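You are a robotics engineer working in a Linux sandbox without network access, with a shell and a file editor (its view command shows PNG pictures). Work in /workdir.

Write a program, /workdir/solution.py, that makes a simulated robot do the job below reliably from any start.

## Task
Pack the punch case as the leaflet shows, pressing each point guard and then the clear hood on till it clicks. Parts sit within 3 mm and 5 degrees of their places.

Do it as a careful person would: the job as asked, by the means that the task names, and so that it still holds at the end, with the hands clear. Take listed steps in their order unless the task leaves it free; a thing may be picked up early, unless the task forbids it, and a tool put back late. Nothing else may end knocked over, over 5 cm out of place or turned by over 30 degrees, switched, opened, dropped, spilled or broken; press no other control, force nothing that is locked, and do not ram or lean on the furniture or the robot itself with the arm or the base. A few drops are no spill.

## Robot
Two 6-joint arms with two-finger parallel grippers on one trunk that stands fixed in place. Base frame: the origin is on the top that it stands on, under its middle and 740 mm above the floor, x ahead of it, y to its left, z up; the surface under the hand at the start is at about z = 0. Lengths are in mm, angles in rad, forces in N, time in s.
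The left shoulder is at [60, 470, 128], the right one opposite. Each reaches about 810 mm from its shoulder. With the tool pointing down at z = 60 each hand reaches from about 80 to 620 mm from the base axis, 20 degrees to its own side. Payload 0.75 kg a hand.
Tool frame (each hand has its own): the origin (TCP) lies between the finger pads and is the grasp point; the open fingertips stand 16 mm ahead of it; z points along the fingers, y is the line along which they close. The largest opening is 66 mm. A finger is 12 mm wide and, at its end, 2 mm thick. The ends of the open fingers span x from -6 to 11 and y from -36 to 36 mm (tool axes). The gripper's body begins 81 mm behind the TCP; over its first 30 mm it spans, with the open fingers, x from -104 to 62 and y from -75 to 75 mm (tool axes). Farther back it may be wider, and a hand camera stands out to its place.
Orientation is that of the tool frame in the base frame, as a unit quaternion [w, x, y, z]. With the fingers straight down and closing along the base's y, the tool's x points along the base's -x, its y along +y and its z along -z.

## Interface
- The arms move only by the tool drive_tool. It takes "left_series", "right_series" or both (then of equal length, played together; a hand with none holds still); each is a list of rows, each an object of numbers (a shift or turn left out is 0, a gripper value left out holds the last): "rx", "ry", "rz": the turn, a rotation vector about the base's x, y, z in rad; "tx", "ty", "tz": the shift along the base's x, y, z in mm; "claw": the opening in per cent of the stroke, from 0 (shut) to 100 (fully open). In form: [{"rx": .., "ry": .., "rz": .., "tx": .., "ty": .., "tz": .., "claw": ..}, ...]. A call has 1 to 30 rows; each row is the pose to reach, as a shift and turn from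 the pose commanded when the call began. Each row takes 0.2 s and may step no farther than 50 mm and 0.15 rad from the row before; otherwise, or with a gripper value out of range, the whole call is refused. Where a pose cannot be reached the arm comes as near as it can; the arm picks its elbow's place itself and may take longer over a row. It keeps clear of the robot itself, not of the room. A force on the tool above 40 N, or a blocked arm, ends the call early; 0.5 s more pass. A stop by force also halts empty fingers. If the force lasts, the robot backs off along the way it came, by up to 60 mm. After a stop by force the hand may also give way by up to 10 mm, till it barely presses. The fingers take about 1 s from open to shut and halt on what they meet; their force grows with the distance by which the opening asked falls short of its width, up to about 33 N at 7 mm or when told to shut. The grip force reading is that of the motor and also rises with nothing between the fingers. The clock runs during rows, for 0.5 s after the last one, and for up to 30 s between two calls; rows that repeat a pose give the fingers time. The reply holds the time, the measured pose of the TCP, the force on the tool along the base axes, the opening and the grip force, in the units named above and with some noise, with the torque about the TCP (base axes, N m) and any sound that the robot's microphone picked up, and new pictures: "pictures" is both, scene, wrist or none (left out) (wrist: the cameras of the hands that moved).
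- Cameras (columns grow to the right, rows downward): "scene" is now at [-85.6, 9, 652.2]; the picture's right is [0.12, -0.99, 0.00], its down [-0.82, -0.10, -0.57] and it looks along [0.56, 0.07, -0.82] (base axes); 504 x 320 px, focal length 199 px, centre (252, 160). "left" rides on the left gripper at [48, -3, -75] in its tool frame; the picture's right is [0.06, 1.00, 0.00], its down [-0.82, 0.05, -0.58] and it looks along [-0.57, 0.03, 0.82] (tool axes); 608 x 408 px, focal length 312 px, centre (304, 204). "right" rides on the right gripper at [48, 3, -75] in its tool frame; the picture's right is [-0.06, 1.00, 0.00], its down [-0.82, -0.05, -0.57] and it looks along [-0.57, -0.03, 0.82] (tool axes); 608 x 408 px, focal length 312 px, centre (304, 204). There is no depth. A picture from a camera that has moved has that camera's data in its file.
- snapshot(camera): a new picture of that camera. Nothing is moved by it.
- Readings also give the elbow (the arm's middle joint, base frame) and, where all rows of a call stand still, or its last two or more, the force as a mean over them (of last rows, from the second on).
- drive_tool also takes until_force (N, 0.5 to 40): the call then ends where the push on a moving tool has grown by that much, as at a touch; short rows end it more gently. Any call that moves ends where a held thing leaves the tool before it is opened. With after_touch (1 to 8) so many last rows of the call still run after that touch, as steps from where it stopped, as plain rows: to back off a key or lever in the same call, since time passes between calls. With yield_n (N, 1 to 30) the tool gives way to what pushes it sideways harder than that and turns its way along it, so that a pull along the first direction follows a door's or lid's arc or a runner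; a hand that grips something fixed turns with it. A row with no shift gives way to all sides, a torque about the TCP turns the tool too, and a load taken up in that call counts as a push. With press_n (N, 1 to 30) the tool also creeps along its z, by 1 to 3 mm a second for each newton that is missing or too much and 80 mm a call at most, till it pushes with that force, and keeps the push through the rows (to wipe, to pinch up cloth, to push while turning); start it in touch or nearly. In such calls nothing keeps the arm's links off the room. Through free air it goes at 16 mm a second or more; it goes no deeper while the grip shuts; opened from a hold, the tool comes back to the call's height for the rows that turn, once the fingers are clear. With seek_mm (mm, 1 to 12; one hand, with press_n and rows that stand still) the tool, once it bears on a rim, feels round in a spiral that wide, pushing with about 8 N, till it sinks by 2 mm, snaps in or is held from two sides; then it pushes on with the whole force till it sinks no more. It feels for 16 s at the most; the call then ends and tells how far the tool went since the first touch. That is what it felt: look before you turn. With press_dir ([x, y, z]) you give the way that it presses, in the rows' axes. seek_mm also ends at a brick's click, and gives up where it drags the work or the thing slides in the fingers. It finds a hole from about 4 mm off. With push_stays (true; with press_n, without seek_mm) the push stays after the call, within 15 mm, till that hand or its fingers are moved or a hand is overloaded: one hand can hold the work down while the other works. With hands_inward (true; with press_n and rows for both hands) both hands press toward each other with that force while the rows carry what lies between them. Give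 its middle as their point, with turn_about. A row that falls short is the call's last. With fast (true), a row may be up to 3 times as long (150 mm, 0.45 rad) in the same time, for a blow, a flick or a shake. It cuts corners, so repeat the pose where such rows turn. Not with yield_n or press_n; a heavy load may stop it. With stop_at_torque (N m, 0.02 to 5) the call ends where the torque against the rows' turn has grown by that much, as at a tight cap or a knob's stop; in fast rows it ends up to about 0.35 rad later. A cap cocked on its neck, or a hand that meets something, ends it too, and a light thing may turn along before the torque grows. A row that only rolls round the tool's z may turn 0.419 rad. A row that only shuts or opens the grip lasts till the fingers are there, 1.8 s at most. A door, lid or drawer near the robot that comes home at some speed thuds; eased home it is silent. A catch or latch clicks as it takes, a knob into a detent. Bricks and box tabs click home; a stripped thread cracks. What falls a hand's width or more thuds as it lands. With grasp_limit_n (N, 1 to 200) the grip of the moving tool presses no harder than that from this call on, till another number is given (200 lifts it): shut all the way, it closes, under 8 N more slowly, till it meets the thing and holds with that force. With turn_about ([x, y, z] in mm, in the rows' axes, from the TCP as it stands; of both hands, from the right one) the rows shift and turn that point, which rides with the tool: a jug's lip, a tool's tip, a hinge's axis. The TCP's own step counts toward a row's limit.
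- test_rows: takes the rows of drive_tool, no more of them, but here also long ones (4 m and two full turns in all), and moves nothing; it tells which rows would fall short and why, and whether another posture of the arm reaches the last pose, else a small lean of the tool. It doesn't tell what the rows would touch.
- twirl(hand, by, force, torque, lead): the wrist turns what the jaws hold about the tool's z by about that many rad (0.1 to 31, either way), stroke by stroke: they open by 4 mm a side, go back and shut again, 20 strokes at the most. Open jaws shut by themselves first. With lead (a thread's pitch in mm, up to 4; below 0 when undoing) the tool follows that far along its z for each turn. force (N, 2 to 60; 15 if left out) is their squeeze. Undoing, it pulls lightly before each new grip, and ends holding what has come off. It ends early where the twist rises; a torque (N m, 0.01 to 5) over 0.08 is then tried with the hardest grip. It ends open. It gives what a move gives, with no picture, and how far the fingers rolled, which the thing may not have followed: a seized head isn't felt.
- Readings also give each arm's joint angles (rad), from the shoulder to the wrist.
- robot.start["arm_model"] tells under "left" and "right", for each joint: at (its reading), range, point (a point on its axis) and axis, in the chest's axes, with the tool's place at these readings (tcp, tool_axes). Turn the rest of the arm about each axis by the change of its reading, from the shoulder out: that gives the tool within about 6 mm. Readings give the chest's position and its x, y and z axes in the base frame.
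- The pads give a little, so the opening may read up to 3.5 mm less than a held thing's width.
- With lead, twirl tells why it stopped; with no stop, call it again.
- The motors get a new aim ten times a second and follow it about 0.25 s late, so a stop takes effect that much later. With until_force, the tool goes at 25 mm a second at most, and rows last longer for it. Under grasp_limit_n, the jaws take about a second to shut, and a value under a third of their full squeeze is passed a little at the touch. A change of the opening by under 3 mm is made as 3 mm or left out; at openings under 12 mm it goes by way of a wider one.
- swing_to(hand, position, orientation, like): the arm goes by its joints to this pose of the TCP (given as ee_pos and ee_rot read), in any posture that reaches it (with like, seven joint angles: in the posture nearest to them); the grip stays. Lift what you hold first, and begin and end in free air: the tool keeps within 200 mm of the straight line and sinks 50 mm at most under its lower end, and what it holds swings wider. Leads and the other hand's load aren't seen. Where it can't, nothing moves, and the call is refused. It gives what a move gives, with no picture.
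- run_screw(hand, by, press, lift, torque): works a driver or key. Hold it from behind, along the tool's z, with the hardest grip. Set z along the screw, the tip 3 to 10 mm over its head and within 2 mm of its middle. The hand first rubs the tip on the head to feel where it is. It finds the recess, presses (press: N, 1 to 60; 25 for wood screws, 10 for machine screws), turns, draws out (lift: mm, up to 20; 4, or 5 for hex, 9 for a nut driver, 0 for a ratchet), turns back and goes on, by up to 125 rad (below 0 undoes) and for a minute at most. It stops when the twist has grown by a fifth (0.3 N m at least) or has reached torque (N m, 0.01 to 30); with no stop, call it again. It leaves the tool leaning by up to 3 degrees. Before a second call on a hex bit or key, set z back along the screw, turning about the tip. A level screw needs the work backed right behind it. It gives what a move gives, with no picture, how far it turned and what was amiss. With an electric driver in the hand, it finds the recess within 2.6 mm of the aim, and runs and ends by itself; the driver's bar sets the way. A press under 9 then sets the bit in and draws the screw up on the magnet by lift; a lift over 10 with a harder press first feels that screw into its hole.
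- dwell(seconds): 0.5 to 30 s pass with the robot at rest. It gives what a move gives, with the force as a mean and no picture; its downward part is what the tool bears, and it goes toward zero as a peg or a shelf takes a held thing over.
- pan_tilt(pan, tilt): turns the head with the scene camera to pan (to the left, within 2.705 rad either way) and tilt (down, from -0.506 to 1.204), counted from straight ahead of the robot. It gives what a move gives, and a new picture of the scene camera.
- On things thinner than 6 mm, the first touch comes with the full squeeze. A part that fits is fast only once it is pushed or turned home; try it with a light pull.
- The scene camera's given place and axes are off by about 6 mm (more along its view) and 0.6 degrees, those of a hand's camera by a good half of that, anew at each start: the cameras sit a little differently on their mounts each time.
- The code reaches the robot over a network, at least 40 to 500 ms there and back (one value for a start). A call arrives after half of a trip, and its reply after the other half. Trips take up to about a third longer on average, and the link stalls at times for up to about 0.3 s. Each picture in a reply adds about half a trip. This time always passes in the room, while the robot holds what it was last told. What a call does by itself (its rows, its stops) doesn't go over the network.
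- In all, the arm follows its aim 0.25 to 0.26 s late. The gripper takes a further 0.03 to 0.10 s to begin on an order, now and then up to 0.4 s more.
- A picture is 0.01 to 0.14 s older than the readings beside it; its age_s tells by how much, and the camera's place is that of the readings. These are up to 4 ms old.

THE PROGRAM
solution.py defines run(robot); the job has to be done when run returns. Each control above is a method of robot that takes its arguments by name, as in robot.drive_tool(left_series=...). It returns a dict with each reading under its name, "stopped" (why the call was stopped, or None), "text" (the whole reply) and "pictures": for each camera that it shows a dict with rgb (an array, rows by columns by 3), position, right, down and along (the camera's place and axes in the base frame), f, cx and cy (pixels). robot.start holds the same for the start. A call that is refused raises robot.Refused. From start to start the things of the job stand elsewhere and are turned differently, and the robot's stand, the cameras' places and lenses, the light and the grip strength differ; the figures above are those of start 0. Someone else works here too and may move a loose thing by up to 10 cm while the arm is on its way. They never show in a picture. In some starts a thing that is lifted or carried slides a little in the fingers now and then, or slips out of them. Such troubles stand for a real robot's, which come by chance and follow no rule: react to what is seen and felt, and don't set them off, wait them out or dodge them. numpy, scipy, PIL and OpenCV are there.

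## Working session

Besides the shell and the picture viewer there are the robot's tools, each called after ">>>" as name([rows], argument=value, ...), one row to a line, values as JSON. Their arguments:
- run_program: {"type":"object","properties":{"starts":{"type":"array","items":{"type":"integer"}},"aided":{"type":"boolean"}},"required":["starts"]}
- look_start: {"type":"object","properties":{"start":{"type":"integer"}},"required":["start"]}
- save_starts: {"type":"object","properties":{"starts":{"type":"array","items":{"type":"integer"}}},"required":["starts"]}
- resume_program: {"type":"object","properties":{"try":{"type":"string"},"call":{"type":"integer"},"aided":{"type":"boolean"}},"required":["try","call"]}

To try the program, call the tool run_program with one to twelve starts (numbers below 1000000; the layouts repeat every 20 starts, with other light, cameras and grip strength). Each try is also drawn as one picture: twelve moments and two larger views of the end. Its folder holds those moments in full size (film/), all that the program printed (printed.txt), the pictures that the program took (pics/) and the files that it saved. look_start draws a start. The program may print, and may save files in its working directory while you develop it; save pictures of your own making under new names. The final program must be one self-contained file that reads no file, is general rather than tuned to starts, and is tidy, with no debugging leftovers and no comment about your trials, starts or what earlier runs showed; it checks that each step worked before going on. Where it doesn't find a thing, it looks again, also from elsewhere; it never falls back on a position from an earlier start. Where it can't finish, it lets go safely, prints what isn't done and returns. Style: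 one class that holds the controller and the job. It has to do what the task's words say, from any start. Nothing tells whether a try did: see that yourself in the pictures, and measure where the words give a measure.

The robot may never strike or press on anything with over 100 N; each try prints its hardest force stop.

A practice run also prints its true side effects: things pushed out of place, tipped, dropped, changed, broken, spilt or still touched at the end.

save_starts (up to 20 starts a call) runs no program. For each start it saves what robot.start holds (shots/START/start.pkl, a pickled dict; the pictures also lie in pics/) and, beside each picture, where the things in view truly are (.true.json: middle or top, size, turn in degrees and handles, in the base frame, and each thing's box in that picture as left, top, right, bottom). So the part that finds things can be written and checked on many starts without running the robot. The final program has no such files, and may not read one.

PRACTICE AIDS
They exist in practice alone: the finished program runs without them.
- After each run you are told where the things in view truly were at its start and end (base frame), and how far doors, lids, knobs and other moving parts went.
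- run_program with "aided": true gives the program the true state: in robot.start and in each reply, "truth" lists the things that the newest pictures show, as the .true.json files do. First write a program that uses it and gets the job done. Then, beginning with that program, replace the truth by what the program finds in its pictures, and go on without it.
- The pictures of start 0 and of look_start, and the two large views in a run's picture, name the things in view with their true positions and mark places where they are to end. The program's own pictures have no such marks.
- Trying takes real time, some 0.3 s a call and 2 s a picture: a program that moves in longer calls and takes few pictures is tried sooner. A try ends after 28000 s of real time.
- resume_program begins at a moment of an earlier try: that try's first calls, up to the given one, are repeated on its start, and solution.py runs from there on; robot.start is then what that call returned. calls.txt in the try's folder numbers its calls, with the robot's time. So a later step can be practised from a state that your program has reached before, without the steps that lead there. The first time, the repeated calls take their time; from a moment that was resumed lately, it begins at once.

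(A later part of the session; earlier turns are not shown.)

```bash
cd /workdir && ls && ls src dev && wc -l src/* && cat build.sh tr.sh
```

```text
__pycache__
build.sh
dev
pics
runs
shots
solution.py
src
start0
tr.sh
truth.txt
v
dev:
base0.py
carve.py
e1.py
e2.py
e3.py
e4.py
e5.py
e6.py
e7.py
geo0.py
geo1.py
geo2.py
geo3.py
geo4.py
geo5.py
geo6.py
harness.py
kin.py
kin0.py
mont.py
off.py
ov.py
plot.py
sub.py
t1.py
t10.py
t11.py
t12.py
t13.py
t14.py
t15.py
t16.py
t17.py
t18.py
t19.py
t2.py
t20.py
t21.py
t22.py
t23.py
t24.py
t25.py
t26.py
t27.py
t28.py
t29.py
t3.py
t30.py
t31.py
t32.py
t33.py
t34.py
t4.py
t5.py
t6.py
t7.py
t8.py
t9.py
trk.py
trk2.py
trk3.py
x_close.py
x_guard.py
x_punch.py
x_survey.py

src:
a_head.py
b_geom.py
c_view.py
d_room.py
e_colour.py
f_things.py
g_find.py
h_grasp.py
m_motion.py
n_look.py
o_stock.py
p_hands.py
t_job.py
   17 src/a_head.py
  234 src/b_geom.py
  270 src/c_view.py
  101 src/d_room.py
   33 src/e_colour.py
  254 src/f_things.py
  169 src/g_find.py
   68 src/h_grasp.py
  233 src/m_motion.py
  103 src/n_look.py
   75 src/o_stock.py
  226 src/p_hands.py
   61 src/t_job.py
 1844 total
#!/bin/bash
# build.sh [experiment]: with an experiment, the development harness is added
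cd /workdir
if [ -n "$1" ]; then cat src/[a-y]_*.py dev/harness.py dev/$1.py > solution.py; else cat src/*.py > solution.py; fi
python3 -m py_compile solution.py && wc -l solution.py
#!/bin/bash
# tr.sh RUN FROM TO : trace lines between two call numbers, squeezed
awk -v a=$2 -v b=$3 '$1 ~ /^[0-9]+$/ && $1>=a && $1<=b' /workdir/runs/$1/trace.txt | grep -v -E "${4:- view }" | sed -e 's/  */ /g; s/\[ /[/g; s/ \]/]/g' | cut -c1-170
```

```bash
cd /workdir && cat src/a_head.py src/b_geom.py src/c_view.py src/e_colour.py src/f_things.py
```

```text
"""Packs the punch case: six punches, six point guards, the canister, then the clear hood.

Lengths are in mm. The world frame lies on the table under the middle of the case's foot,
x away from the robot, y along the row of holes, z up. Both arms are calibrated against the
board and the foot from their own pictures, and every part is measured again just before it
is taken, while it is held, and after it is let go.
"""
from types import SimpleNamespace as Bag

import cv2
import numpy as np
from scipy.spatial.transform import Rotation

HANDS = ("left", "right")
UP = np.array([0.0, 0.0, 1.0])
DEG = np.pi / 180


# ---------------------------------------------------------------- geometry

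def norm(v):
    return np.linalg.norm(v, axis=-1)


def unit(v):
    v = np.asarray(v, float)
    return v / np.maximum(norm(v)[..., None], 1e-12)


def cross(a, b):
    a, b = np.asarray(a), np.asarray(b)
    return np.stack([a[..., 1] * b[..., 2] - a[..., 2] * b[..., 1],
                     a[..., 2] * b[..., 0] - a[..., 0] * b[..., 2],
                     a[..., 0] * b[..., 1] - a[..., 1] * b[..., 0]], -1)


def turn(vector):
    """Rotation matrices of rotation vectors."""
    vector = np.asarray(vector, float)
    skew = cross(np.eye(3), unit(vector)[..., None, :])
    size = norm(vector)[..., None, None]
    return np.eye(3) + np.sin(size) * skew + (1 - np.cos(size)) * skew @ skew


def turn_of(matrix):
    return Rotation.from_matrix(matrix).as_rotvec()


def back(matrix):
    return np.swapaxes(matrix, -1, -2)


def apply(matrix, vector):
    return (matrix @ np.asarray(vector, float)[..., None])[..., 0]


def angle(a, b):
    return np.arccos(np.clip((unit(a) * unit(b)).sum(-1), -1, 1))


def spin(a, i, j):
    """Rotations by a that take base axis i towards base axis j."""
    matrix = np.zeros(np.shape(a) + (3, 3))
    matrix[..., 3 - i - j, 3 - i - j] = 1
    matrix[..., i, i] = matrix[..., j, j] = np.cos(a)
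    matrix[..., j, i], matrix[..., i, j] = np.sin(a), -np.sin(a)
    return matrix


def rot_x(a):
    return spin(a, 1, 2)


def rot_y(a):
    return spin(a, 2, 0)


def rot_z(a):
    return spin(a, 0, 1)


def heading(a):
    return rot_z(a)[..., 0]


def tool_axes(yaw, lean=0.0):
    """Tool pointing down, its camera behind it as seen along yaw; lean tips it towards yaw."""
    return rot_z(yaw) @ np.diag([-1.0, 1.0, -1.0]) @ rot_y(-np.asarray(lean))


def align(a, b):
    """The shortest rotation that takes direction a to direction b."""
    return turn(unit(cross(a, b)) * angle(a, b)[..., None])


def frame_of(axis):
    """Axes whose z is the given direction; y is level unless z is about upright."""
    y = unit(cross(np.where(np.abs(axis[..., 2:]) < 0.95, UP, [-1.0, 0, 0]), axis))
    return np.stack([cross(y, axis), y, axis], -1)


def grid(*values):
    """All combinations of the values, as one flat array for each."""
    return [v.ravel() for v in np.meshgrid(*values, indexing="ij")]


# ---------------------------------------------------------------- the arms

SIDE = {"left": -1.0, "right": 1.0}
# The elbow stays well bent: in a straight arm the joints' friction reads as a large force.
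JOINT_LOW = np.array([-2.9, -1.7, 0.82, -2.9, 0.3, -2.95])
JOINT_HIGH = np.array([2.9, 1.15, 2.9, 2.9, 2.12, 2.95])
UPPER_ARM = np.array([59.55, 0.0, 300.0])
FOREARM, HAND_LENGTH = 300.0, 199.8
STROKE = 66.0
# What a calibration holds: joint offsets, turn and shift of the shoulder, and of the camera.
CALIBRATION_SPREAD = np.r_[np.array([1.2, 1, 1, 3, 2, 3]) * DEG, [0.5 * DEG] * 3, 12, 12, 3,
                           [0.35 * DEG] * 3, 3, 3, 3]


def shoulder(hand):
    return np.array([60.0, -470.0 * SIDE[hand], 128.0])


def forward(hand, q):
    """The arm in the base frame at these readings: tool, elbow, wrist and the joints' lines."""
    s, q = SIDE[hand], np.moveaxis(q, -1, 0)
    waist = rot_z(s * q[0])
    upper = waist @ rot_y(q[1])
    fore = upper @ rot_y(q[2])
    rolled = fore @ rot_z(s * q[3])
    axes = rolled @ rot_y(q[4]) @ rot_z(s * q[5])
    elbow = shoulder(hand) + upper @ UPPER_ARM
    wrist = elbow + FOREARM * fore[..., 2]
    lines = [s * waist[..., 2], waist[..., 1], waist[..., 1], s * fore[..., 2], rolled[..., 1], s * axes[..., 2]]
    return Bag(tcp=wrist + HAND_LENGTH * axes[..., 2], axes=axes, elbow=elbow, wrist=wrist,
               lines=np.stack(lines, -2))


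def jacobian(hand, q):
    a, top = forward(hand, q), shoulder(hand)
    return np.vstack([cross(a.lines, a.tcp - [top, top, a.elbow, a.wrist, a.wrist, a.wrist]).T, a.lines.T])


def inverse(hand, tcp, axes):
    """Joint angles with the elbow up and the wrist bent forward; NaN out of reach."""
    s = SIDE[hand]
    w = tcp - HAND_LENGTH * axes[..., 2] - shoulder(hand)
    upper, kink = norm(UPPER_ARM), np.arctan2(UPPER_ARM[0], UPPER_ARM[2])
    c = (norm(w) ** 2 - upper ** 2 - FOREARM ** 2) / (2 * upper * FOREARM)
    bend, waist = np.arccos(np.where(np.abs(c) < 1, c, np.nan)), np.arctan2(w[..., 1], w[..., 0])
    lift = (np.arctan2(norm(w[..., :2]), w[..., 2]) - kink
            - np.arctan2(FOREARM * np.sin(bend), upper + FOREARM * c))
    m = back(rot_z(waist) @ rot_y(lift + bend + kink)) @ axes
    return np.stack([s * waist, lift, bend + kink, s * np.arctan2(m[..., 1, 2], m[..., 0, 2]),
                     np.arccos(np.clip(m[..., 2, 2], -1, 1)), s * np.arctan2(m[..., 2, 1], -m[..., 2, 0])], -1)


def joint_room(q):
    """How far the joints are from the ends of their working range; negative beyond."""
    return np.nan_to_num(np.minimum(q - JOINT_LOW, JOINT_HIGH - q).min(-1), nan=-9)


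def read_joints(hand, reply):
    """The joint angles, sharpened by the finer reading of the tool's pose."""
    q = np.delete(np.array(reply[hand + "_joint angles"], float), 2)
    w, x, y, z = reply[hand + "_ee_rot"]
    a = forward(hand, q)
    miss = np.r_[reply[hand + "_ee_pos"] - a.tcp, turn_of(Rotation.from_quat([x, y, z, w]).as_matrix() @ a.axes.T)]
    weight = 1 / np.array([0.08] * 3 + [0.0007] * 3)
    j = jacobian(hand, q) * weight[:, None]
    return q + np.linalg.solve(j.T @ j + np.eye(6) / 0.0006 ** 2, j.T @ (miss * weight))


def true_arm(arm, q, fit=None):
    """Where tool, elbow and wrist truly are in the world when the joints read q."""
    fit = arm.fit if fit is None else fit
    a, top = forward(arm.hand, q + fit[:6]), shoulder(arm.hand)
    axes, origin = arm.world.axes.T @ turn(fit[6:9]), (top + fit[9:12] - arm.world.origin) @ arm.world.axes
    tcp, elbow, wrist = (origin + (p - top) @ axes.T for p in (a.tcp, a.elbow, a.wrist))
    return Bag(tcp=tcp, axes=axes @ a.axes, elbow=elbow, wrist=wrist, shoulder=origin)


def true_camera(arm, q, fit=None):
    fit = arm.fit if fit is None else fit
    a = true_arm(arm, q, fit)
    return a.tcp + a.axes @ (arm.lens_at + fit[15:18]), a.axes @ arm.lens_axes @ turn(fit[12:15])


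def joints_for(arm, tcp, axes):
    """The readings at which the tool truly has this pose in the world; NaN out of reach."""
    tip, top = turn(arm.fit[6:9]), shoulder(arm.hand)
    in_base = tcp @ arm.world.axes.T + arm.world.origin
    return inverse(arm.hand, top + (in_base - top - arm.fit[9:12]) @ tip, tip.T @ arm.world.axes @ axes) - arm.fit[:6]


def camera_slope(arm, q):
    """How the camera's turn and place change with each number of the calibration."""
    at, axes = true_camera(arm, q)
    slope = np.zeros((6, 18))
    for k, step in enumerate(CALIBRATION_SPREAD * 1e-3):
        at2, axes2 = true_camera(arm, q, arm.fit + np.eye(18)[k] * step)
        m = axes2 @ axes.T
        slope[:, k] = np.r_[m[2, 1], m[0, 2], m[1, 0], at2 - at] / step
    return slope


# How far a moving joint trails its aim, the least step it can make, and how its landing scatters.
FRICTION = np.array([2.3, 13.5, 7.0, 2.2, 3.2, 2.5]) * 1e-3
LEAST_STEP = np.array([4.5, 0.0, 0.0, 4.5, 4.5, 4.5]) * 1e-3
SCATTER = np.array([1.5, 0.7, 0.7, 1.5, 1.5, 2.0]) * 1e-3
STIFFNESS = np.array([43, 265, 227, 10.4, 37, 10.4]) * 1e3
# How far each joint gives under the weight of the bracket, the hand, the forearm and the upper arm.
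GIVE = np.array([[0, 0, 0, 0], [0, 1.5, 13, 20], [0, 1.5, 5, 0],
                 [-1, 8, 0, 0], [-1, 6.5, 0, 0], [-8, 0, 0, 0]]) * 1e-3


def droop(hand, q):
    """How far the aims must lie from the joints to carry the links."""
    a = forward(hand, q)
    levers = np.stack([a.axes[..., 0], a.axes[..., 2], unit(a.wrist - a.elbow), unit(a.elbow - shoulder(hand))], -2)
    return (a.lines @ back(cross(levers, UP)) * GIVE).sum(-1)


def paced(hand, start, end, step=38.0):
    """Rows on the straight line between two sets of joint angles, easing in and out."""
    share = np.linspace(0, 1, 25)
    a = forward(hand, start + (end - start) * share[:, None])
    rows = np.maximum(norm(np.diff(a.tcp, axis=0)) / step, norm(turn_of(a.axes[1:] @ back(a.axes[:-1]))) / 0.095)
    rows = np.r_[0, np.cumsum(np.maximum(rows, np.abs(end - start).max() / 24 / 0.12) + 1e-9)]
    count = int(np.ceil(rows[-1])) + 3
    speed = np.minimum(np.minimum(np.arange(count) + 1, count - np.arange(count)), 4)
    return start + (end - start) * np.interp(np.cumsum(speed) / speed.sum() * rows[-1], rows, share)[:, None]


def best_nudge(slope, miss, scatter):
    """The joint steps that are likely to leave the least of a miss, moving only the joints worth it."""
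    best = (np.inf, None)
    for code in range(1, 64):
        free, steps = (code >> np.arange(6)) & 1 > 0, np.zeros(6)
        cost = (norm(slope.T * scatter[:, None])[free] ** 2).sum()
        for _ in range(2):
            some = slope[:, free]
            steps[free] = np.linalg.solve(some.T @ some + 100 * np.eye(free.sum()),
                                          some.T @ (miss - slope[:, ~free] @ steps[~free]))
            short = free & (np.abs(steps) < LEAST_STEP)
            steps[short] = np.copysign(LEAST_STEP, steps)[short]
            free = free & ~short
        best = min(best, (cost + norm(miss - slope @ steps) ** 2, steps), key=lambda pair: pair[0])
    return best[1]


# ---------------------------------------------------------------- pictures

def project(view, points):
    local = (np.asarray(points, float) - view.at) @ view.axes
    return local[..., :2] / np.maximum(local[..., 2:], 1e-3) * view.f + view.centre


def depth(view, points):
    return (np.asarray(points, float) - view.at) @ view.axes[:, 2]


def ray(view, pixel):
    flat = (np.asarray(pixel, float) - view.centre) / view.f
    return np.concatenate([flat, np.ones(flat.shape[:-1] + (1,))], -1) @ view.axes.T


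def on_level(view, pixel, z):
    way = ray(view, pixel)
    return view.at + way * (z - view.at[2]) / np.minimum(way[..., 2:], -1e-3)


def sample(image, pixels):
    """The image's values at pixels of any shape."""
    flat = np.asarray(pixels, np.float32).reshape(-1, 2)
    rows = -(-len(flat) // 1024)
    if rows == 0:
        return np.zeros(pixels.shape[:-1] + image.shape[2:], image.dtype)
    grid = np.zeros((rows * 1024, 2), np.float32)
    grid[:len(flat)] = np.clip(flat, -9, 9999)
    out = cv2.remap(image, grid.reshape(rows, 1024, 2), None, cv2.INTER_LINEAR)
    return out.reshape((-1,) + image.shape[2:])[:len(flat)].reshape(pixels.shape[:-1] + image.shape[2:])


def in_sight(view, pixels):
    """True where pixels lie in the picture and not behind the hand's own fingers."""
    return sample(view.clear, pixels) > 250


def visible(view, points, blockers=()):
    """True where the picture shows these points, as far as the robot and the blockers go."""
    seen = in_sight(view, project(view, points)) & (depth(view, points) > 20)
    for solid in (*view.blockers, *blockers):
        seen &= ~hides(solid, view.at, points)
    return seen


def new_view(picture):
    rgb = cv2.GaussianBlur(picture["rgb"].astype(np.float32) / 255, (0, 0), 0.7)
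    clear = np.pad(np.full(np.subtract(rgb.shape[:2], 2), 255, np.uint8), 1)
    return Bag(rgb=rgb, clear=clear, blockers=[], f=picture["f"], at=np.array(picture["position"], float),
               centre=np.array([picture["cx"], picture["cy"]]) - 0.5,
               axes=Rotation.from_matrix(np.c_[picture["right"], picture["down"], picture["along"]]).as_matrix())


def finger_mask(arm, opening):
    """The part of a hand's picture that its own fingers leave clear."""
    lens = Bag(at=arm.lens_at + arm.fit[15:18], axes=arm.lens_axes @ turn(arm.fit[12:15]),
               f=arm.lens.f, centre=arm.lens.centre)
    fingers = np.zeros_like(arm.lens.clear)
    for side in (-1, 1):
        corners = np.array([[(x, side * (opening / 2 + y), z) for x in (x0, x1) for y in (inner, outer)]
                            for z, x0, x1, inner, outer in FINGER])
        for pair in zip(corners, corners[1:]):
            cv2.fillConvexPoly(fingers, cv2.convexHull(np.int32(project(lens, np.vstack(pair)))), 255)
    size = 2 * int(4 + 6 * np.sqrt(arm.spread.diagonal()[15:].max())) + 1
    return arm.lens.clear & ~cv2.dilate(fingers, cv2.getStructuringElement(cv2.MORPH_ELLIPSE, (size, size)))


def normals_in(view, points, tangents):
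    """Pixels of points on edges, and the unit normals of those edges in the picture."""
    pixels = project(view, points)
    way = unit(project(view, points + 0.1 * tangents) - pixels)
    return pixels, np.stack([way[:, 1], -way[:, 0]], 1)


def peaks(response, offsets):
    """For each row the place and height of its highest peak; height 0 if it is at an end."""
    rows, k = np.arange(len(response)), response[:, 1:-1].argmax(1) + 1
    a, b, c = response[rows, k - 1], response[rows, k], response[rows, k + 1]
    fine = np.clip(0.5 * (a - c) / np.minimum(a - 2 * b + c, -1e-9), -0.5, 0.5)
    return offsets[k] + fine * (offsets[1] - offsets[0]), np.where((b >= a) & (b >= c), b, 0)


# ---------------------------------------------------------------- the board and the foot

BOARD_TOP, FOOT_TOP = 12.0, 42.0
HOLES = np.array([[0.0, 87.0 - 29.0 * k, FOOT_TOP] for k in range(7)])
RING_RADII, RING_WIDTH = (9.6, 9.6, 11.1, 11.1, 12.6, 12.6, 13.6), 2.8
RING, CREAM, BLUE = range(3)


def fixed_edges():
    """Points on the rings, and on the edges of stops, rack and board with the brighter side to the left.

    The outward direction is that of the upright face under an edge; zero where there is none.
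    """
    rows = []
    for hole, radius in zip(HOLES, RING_RADII):
        for a in np.arange(30) * np.pi / 15:
            rows.append([*(hole + radius * heading(a)), *heading(a + np.pi / 2), 0, 0, 0, RING])

    def rectangle(x0, x1, y0, y1, z, kind, counts):
        corners = np.array([(x0, y0, z), (x1, y0, z), (x1, y1, z), (x0, y1, z)], float)
        for a, b, count in zip(corners, np.roll(corners, -1, 0), counts):
            for t in (np.arange(count) + 0.5) / max(count, 1):
                rows.append([*(a + (b - a) * t), *unit(b - a), *cross(unit(b - a), UP), kind])

    rectangle(-109.72, 149.72, -289.72, 289.72, 11.0, BLUE, (26, 58, 26, 58))
    rectangle(-44.1, 44.1, 138.8, 271.2, 21.45, CREAM, (12, 20, 12, 20))
    rectangle(-37.5, 37.5, -66, 66, 16.45, CREAM, (0, 16, 0, 16))
< truncated lines 363-534 >
    rgb = sample(view.rgb, project(view, points))[visible(view, points)]
    rgb = rgb[rgb[:, 2] > 1.08 * rgb[:, 0]]
    return np.median(rgb, 0) if len(rgb) > 25 else None


def balanced(view, pixels):
    return sample(view.rgb, pixels) * view.arm.gain


def shares(rgb):
    """How surely each of these balanced colours is red, yellow or gold, green, white, and milky."""
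    r, g, b = np.moveaxis(rgb, -1, 0)
    most = np.maximum(np.maximum(r, g), b)
    u, v = (r - g) / (most + 0.05), (g - b) / (most + 0.05)
    red = np.minimum((u - 0.12) / 0.25, (0.35 - v) / 0.15)
    yellow = np.minimum((v - 0.2) / 0.15, (u + 0.25) / 0.1)
    green = np.minimum((-u - 0.24) / 0.15, (v - 0.08) / 0.15)
    white = np.minimum(np.minimum((0.15 - np.abs(v + 0.04)) / 0.06, (0.16 - np.abs(u + 0.05)) / 0.05), (most - 0.2) / 0.1)
    milky = np.minimum(np.minimum((r / (b + 0.01) - 0.6) / 0.04, (-v - 0.02) / 0.04), (b - 0.45) / 0.12)
    return np.clip(np.stack([red, yellow, green, white, milky], -1), 0, 1)


# ---------------------------------------------------------------- the things

# A thing has a kind, a centre and axes. Its z points the way that is up in the packed case.
# A round kind is made of cylinders: radius, half length, middle along z, rounding, colour.
POINT_HALF, POINT_AT, SHANK_HALF, SHANK_AT = 14.5, 20.5, 19.0, -16.0
SIZES = (("small", "red", 7.0), ("medium", "yellow", 8.5), ("large", "green", 10.0))
PUNCHES = [Bag(name=f"{size} punch", radius=r, half=35.0, grip_at=-7.0, colour=YELLOW,
               pieces=[(r - 3, POINT_HALF, POINT_AT, 0.5, YELLOW), (r, SHANK_HALF, SHANK_AT, 1.5, WHITE)])
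           for size, _, r in SIZES]
GUARDS = [Bag(name=f"{colour} guard", radius=r, half=11.5, grip_at=1.0, colour=k, pieces=[(r, 11.5, 0.0, 1.2, k)])
          for k, (_, colour, r) in enumerate(SIZES)]
CANISTER = Bag(name="canister", radius=11.1, half=24.0, grip_at=11.0, colour=WHITE, pieces=[(11.1, 24.0, 0.0, 0.8, WHITE)])
HOOD = Bag(name="hood", colour=MILKY, half=40.5, grip_at=20.0, size=np.array([25.5, 106.5, 40.5]))
LEAFLET = Bag(name="leaflet", colour=WHITE, size=np.array([0.0, 210.0, 153.0]))


def new_thing(kind, centre, axes):
    return Bag(kind=kind, centre=np.array(centre, float), axes=axes, support=0.0, facing=kind in PUNCHES, failures=0)


def slot(kind, y, z, entry, steps, free=None, on=None):
    """A place in the case.

    The heights above it are where its part meets the tight fit, through which it is then
    lowered, and where it is clear of everything. A guard's slot is on that of its punch.
    """
    return Bag(kind=kind, centre=np.array([0.0, y, z]), axes=np.eye(3), entry=entry, steps=steps, free=free or entry, on=on)


SLOTS = ([slot(PUNCHES[k // 2], HOLES[k, 1], 55.0, 22.0, (10, 5)) for k in range(6)]
         + [slot(GUARDS[k // 2], HOLES[k, 1], 81.5, 20.0, (7, 2), on=k) for k in range(6)]
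         + [slot(CANISTER, HOLES[6, 1], 44.0, 22.0, (7, 1)), slot(HOOD, 0.0, 60.5, 22.0, (9, 6, 3, 0, -2), free=76.0)])


def rest_spread(thing):
    """How unsure the pose of a resting thing is: one that lies flat can only turn and slide."""
    flat = abs(thing.axes[2, 2]) > 0.998 or abs(thing.axes[2, 2]) < 0.05
    return spread_of([0.4, 0.4, 5], [2, 2, 0.6]) if flat else spread_of(5, 2)


def top_of(thing):
    return (thing.centre + skin_of(thing.kind) @ thing.axes.T)[:, 2].max()


def solids_of(thing):
    if thing.kind is HOOD:
        return [box(thing.centre, HOOD.size, thing.axes)]
    if thing.kind is LEAFLET:
        return [box(thing.centre + 19 * thing.axes[:, 0], LEAFLET.size + [20, 2, 4], thing.axes)]
    return [box(thing.centre + at * thing.axes[:, 2], [radius, half + 1.5 * (thing.kind in PUNCHES)], thing.axes)
            for radius, half, at, _, _ in thing.kind.pieces]


def skin_of(kind):
    """A few points spread over a thing's surface, in its own axes."""
    if kind is HOOD:
        return np.stack(grid((-1, 1), (-1, -0.4, 0.4, 1), (-1, 1)), -1) * HOOD.size
    along, around = grid(np.array([-1, 0, 1]) * kind.half, np.arange(8) * np.pi / 4)
    return np.where(along > 0, kind.pieces[0][0], kind.radius)[:, None] * heading(around) + along[:, None] * UP


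def held_balls(kind, centre, axes):
    """Balls that cover a thing at this pose in the tool's frame."""
    if kind is HOOD:
        middles, radius = np.stack(grid((-16, 16), np.linspace(-97, 97, 9), (-31, 0, 31)), -1), 11.0
    else:
        middles, radius = np.linspace(-1, 1, 5)[:, None] * (kind.half - 0.8 * kind.radius) * UP, kind.radius + 1
    return np.c_[centre + middles @ axes.T, np.full(len(middles), radius)]


def ground(points, fixtures=FIXTURES):
    """The height of what lies under these points."""
    height = np.zeros(points.shape[:-1])
    for solid in fixtures:
        over = (np.abs(points - solid.centre)[..., :2] < solid.half[:2]).all(-1)
        height = np.maximum(height, over * (solid.centre[2] + solid.half[2]))
    return height


# A cylinder's outline: which end each point is on (0 for a side), and where along that stretch.
OUTLINE_END = np.repeat([0, 0, -1, 1], 8)
OUTLINE_SIDE = np.repeat([-1, 1, 0, 0], 8)
OUTLINE_SHARE = np.tile(np.linspace(-0.86, 0.86, 8), 4)


def cylinder_outline(eye, centre, axis, radius, half, rim):
    """Points round the outlines of cylinders as the eye sees them, their normals, and which count."""
    along = ((eye - centre) * axis).sum(-1, keepdims=True)
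    aside = eye - centre - along * axis
    graze = np.arccos(np.minimum(radius / (norm(aside)[..., None] + 1e-9), 1))
    face_shows = OUTLINE_END * along > half
    around = np.where(face_shows, np.pi - (np.pi - graze) * OUTLINE_SHARE, graze * OUTLINE_SHARE)
    around = np.where(OUTLINE_END == 0, graze * OUTLINE_SIDE, around)[..., None]
    centre, axis, aside = centre[..., None, :], axis[..., None, :], unit(aside)[..., None, :]
    radial = np.cos(around) * aside + np.sin(around) * cross(axis, aside)
    offsets = np.where(OUTLINE_END == 0, OUTLINE_SHARE, OUTLINE_END)[:, None] * (half - rim) * axis + (radius - rim) * radial
    normals = unit(cross(np.where(OUTLINE_END[:, None] == 0, axis, cross(axis, radial)), centre + offsets - eye))
    normals *= np.sign((normals * offsets).sum(-1, keepdims=True))
    return centre + offsets + rim * normals, normals, face_shows | (graze > 0.6)


def box_edges(size, step):
    """Points along the edges of a box, with the outward directions of the two faces that meet there."""
    rows = []
    for i, j, k in ((0, 1, 2), (1, 2, 0), (2, 0, 1)):
        count = int(2 * size[k] / step)
        for a, b, t in zip(*grid((-1, 1), (-1, 1), (np.arange(count) * 2 + 1) / max(count, 1) - 1)):
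            one, two = a * np.eye(3)[i], b * np.eye(3)[j]
            rows.append([(one + two + t * np.eye(3)[k]) * size, one, two])
    return np.moveaxis(np.array(rows), 1, 0)


HOOD.edges = box_edges(HOOD.size, 9)
LEAFLET.edges = box_edges(LEAFLET.size, 12)
LEAFLET.edges = LEAFLET.edges[:, (LEAFLET.edges[0, :, 2] < 0) & (LEAFLET.edges[1:, :, 0].sum(0) < 0)]


def outline(kind, centre, axes, eye):
    """Points on the outline of things of one kind, their normals, which count, and the colour inside."""
    if kind in (HOOD, LEAFLET):
        points, one, two = (edges @ back(axes) for edges in kind.edges)
        points = points + centre[..., None, :]
        normals = unit(cross(cross(one, two), points - eye))
        if kind is LEAFLET:
            upper, outward = np.ones(points.shape[:-1], bool), one + two + axes[..., None, :, 0]
        else:
            upper = np.maximum(one[..., 2], two[..., 2]) > 0.72
            outward = one * (one[..., 2:] < 0.72) + two * (two[..., 2:] < 0.72)
        normals *= np.sign((normals * outward).sum(-1, keepdims=True))
        shows = [((eye - points) * face).sum(-1) > 0 for face in (one, two)]
        colours = np.where(upper.reshape(-1, upper.shape[-1])[0] & (kind is HOOD), MILKY, WHITE)
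        return points, normals, upper | (shows[0] != shows[1]), colours
    found = []
    for radius, half, at, rim, colour in kind.pieces:
        points, normals, counts = cylinder_outline(eye, centre + at * axes[..., 2], axes[..., 2], radius, half, rim)
        found.append((points, normals, counts & (OUTLINE_END * at >= 0), np.full(len(OUTLINE_END), colour)))
    return [np.concatenate(some, axis) for some, axis in zip(zip(*found), (-2, -2, -1, 0))]


def steps_in(inner, outer, colours):
    """How much the picture falls off from inner to outer colours, on the outline of these colours."""
    fall = inner - outer
    return np.where(colours == WHITE, norm(fall) / 1.7, (fall * TINTS[colours]).sum(-1))


def evidence(kind, centres, axes, views):
    """For each of many poses of a thing, how many points of its outline stand out, and how many could."""
    total, count = 0.0, 0
    for view in views:
        points, normals, counts, colours = outline(kind, centres, axes, view.at)
        width = max(1.6, 1.5 * depth(view, np.mean(centres, 0)) / view.f)
        pixels = [project(view, points + way * width * normals) for way in (-1, 1)]
        inner, outer = (balanced(view, some) for some in pixels)
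        score = np.clip(steps_in(inner, outer, colours) / np.where(colours < WHITE, 0.22, 0.1), -1, 1)
        score *= np.where(colours == kind.colour, shares(inner)[..., kind.colour], 0.4)
        counts = counts & in_sight(view, pixels[0]) & in_sight(view, pixels[1])
        total, count = total + (score * counts).sum(-1), count + counts.sum(-1)
    return total, count


def likeness(kind, centres, axes, views):
    total, count = evidence(kind, centres, axes, views)
    return total / (count + 8)


def cover(kind, centres, axes, views):
    """For each of many poses of a part, how much more of its colour than of others its first piece covers."""
    radius, half, at, rim, colour = kind.pieces[0]
    middles, total = centres + at * axes[..., 2], 0.0
    for view in views:
        middle = project(view, middles)[:, None]
        spokes = project(view, cylinder_outline(view.at, middles, axes[..., 2], radius, half, rim)[0]) - middle
        spokes = np.take_along_axis(spokes, np.arctan2(spokes[..., 1], spokes[..., 0]).argsort(1)[..., None], 1)
        chords = np.roll(spokes, 1, 1) - np.roll(spokes, -1, 1)
        areas = (chords[..., 0] * spokes[..., 1] - chords[..., 1] * spokes[..., 0]) / 4
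        rgb = view.rgb * view.arm.gain
        light = np.clip(rgb.max(-1) / 0.3, 0.2, 1)
        votes = (2 * shares(rgb / np.maximum(light, 0.4)[..., None])[..., colour] - 1) * light * (view.clear > 250)
        votes = np.mean([sample(np.float32(votes), middle + np.sqrt(k / 8) * spokes) for k in (1, 3, 5, 7)], 0)
        total = total + (votes * areas).sum(1) * (depth(view, middles.mean(0)) / view.f) ** 2
    return total / (4 * radius * half)


def fit_pose(thing, views, spread, reaches, blockers):
    """Fits a thing's pose to its outlines, given the covariance of its turn and place.

    Its support becomes the share of the outline that is found where it belongs.
    """
    centre0, axes0, prior = thing.centre, thing.axes, np.linalg.inv(spread)
    thing.support, thing.sought, thing.spread = 0.0, 0, spread
    for reach in reaches:
        rows = [np.zeros((0, 12))]
        for view in views:
            points, normals, counts, colours = outline(thing.kind, thing.centre, thing.axes, view.at)
            counts = counts & visible(view, points, blockers)
            points, normals, colours = points[counts], normals[counts], colours[counts]
            pixel = depth(view, points)[:, None] / view.f
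            span = np.ceil(max(reach * view.f / norm(thing.centre - view.at), 2))
            offsets = np.arange(-span - 1, span + 1.01, 0.5)
            lines = project(view, points[:, None] + normals[:, None] * (offsets * pixel)[..., None])
            rgb = balanced(view, lines)
            response = steps_in(rgb[:, :-4], rgb[:, 4:], colours[:, None])
            shift, height = peaks(response * (1 - 0.4 * (offsets[2:-2] / span) ** 2), offsets[2:-2])
            found = np.clip(height / np.where(colours < WHITE, 0.06, 0.03) - 0.4, 0, 1)
            if thing.kind.colour < WHITE:
                beyond = balanced(view, project(view, points + normals * np.maximum(3.5, 3 * pixel)))
                found *= 1 - 0.7 * shares(beyond)[:, thing.kind.colour] * (colours < WHITE)
            rows.append(np.c_[points + normals * shift[:, None] * pixel, points, normals, pixel, found,
                              colours][in_sight(view, lines).all(1)])
        rows = np.vstack(rows)
        if len(rows) < 8:
            return thing
        edges, normals, pixel, found = rows[:, :3], rows[:, 6:9], rows[:, 9], rows[:, 10]
        local, noise = (rows[:, 3:6] - thing.centre) @ thing.axes, np.hypot(0.5 * pixel, 0.25)
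        trust = found * np.where(rows[:, 11] == thing.kind.colour, 1, 0.3)
        for _ in range(4):
            levers = local @ thing.axes.T
            miss = ((edges - thing.centre - levers) * normals).sum(1)
            slope = np.c_[cross(levers, normals), normals]
            width = np.maximum(noise, 0.3 * reach)
            weight = 0.25 * trust / (width ** 2 + miss ** 2)
            thing.spread = np.linalg.inv(slope.T * weight @ slope + prior)
            away = np.r_[turn_of(thing.axes @ axes0.T), thing.centre - centre0]
            step = thing.spread @ (slope.T * weight @ miss - prior @ away)
            thing.axes, thing.centre = turn(step[:3]) @ thing.axes, thing.centre + step[3:]
        thing.support, thing.sought = (found * np.exp(-0.5 * (miss / (1.5 * noise)) ** 2)).sum() / (len(rows) + 4), len(rows)
    return thing


def spread_of(turns, shifts, axes=np.eye(3)):
    """A covariance from the doubts in turn (degrees) about, and shift along, each of these axes."""
    both = np.kron(np.eye(2), axes)
    return both @ np.diag(np.r_[np.ones(3) * turns * DEG, np.ones(3) * shifts] ** 2) @ both.T


def hollowness(part, views, blockers):
    """How much darker than its rim the middle of a part's lower end is, and of its upper end.

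    Also gives for each end how well the pictures show it; 1 is well enough.
    """
    ring = heading(np.arange(12) * np.pi / 6) @ part.axes.T
    dark, shown = np.zeros(2), np.zeros(2)
    for end, way in enumerate((-1, 1)):
        middle = part.centre + way * part.kind.half * part.axes[:, 2]
        for view in views:
            facing = way * unit(view.at - middle) @ part.axes[:, 2]
            points = middle + ring * np.array([0.25 * part.kind.radius, part.kind.radius - 1.8])[:, None, None]
            if facing > 0.25 and visible(view, points, blockers).mean(1).min() > 0.6:
                inner, rim = np.median(balanced(view, project(view, points)).max(-1), 1) + 0.03
                weight = (facing * part.kind.radius * view.f / norm(view.at - middle) / 7) ** 2
                dark[end], shown[end] = dark[end] + weight * np.log(rim / inner), shown[end] + weight
    return dark / np.maximum(shown, 1e-6), shown
```

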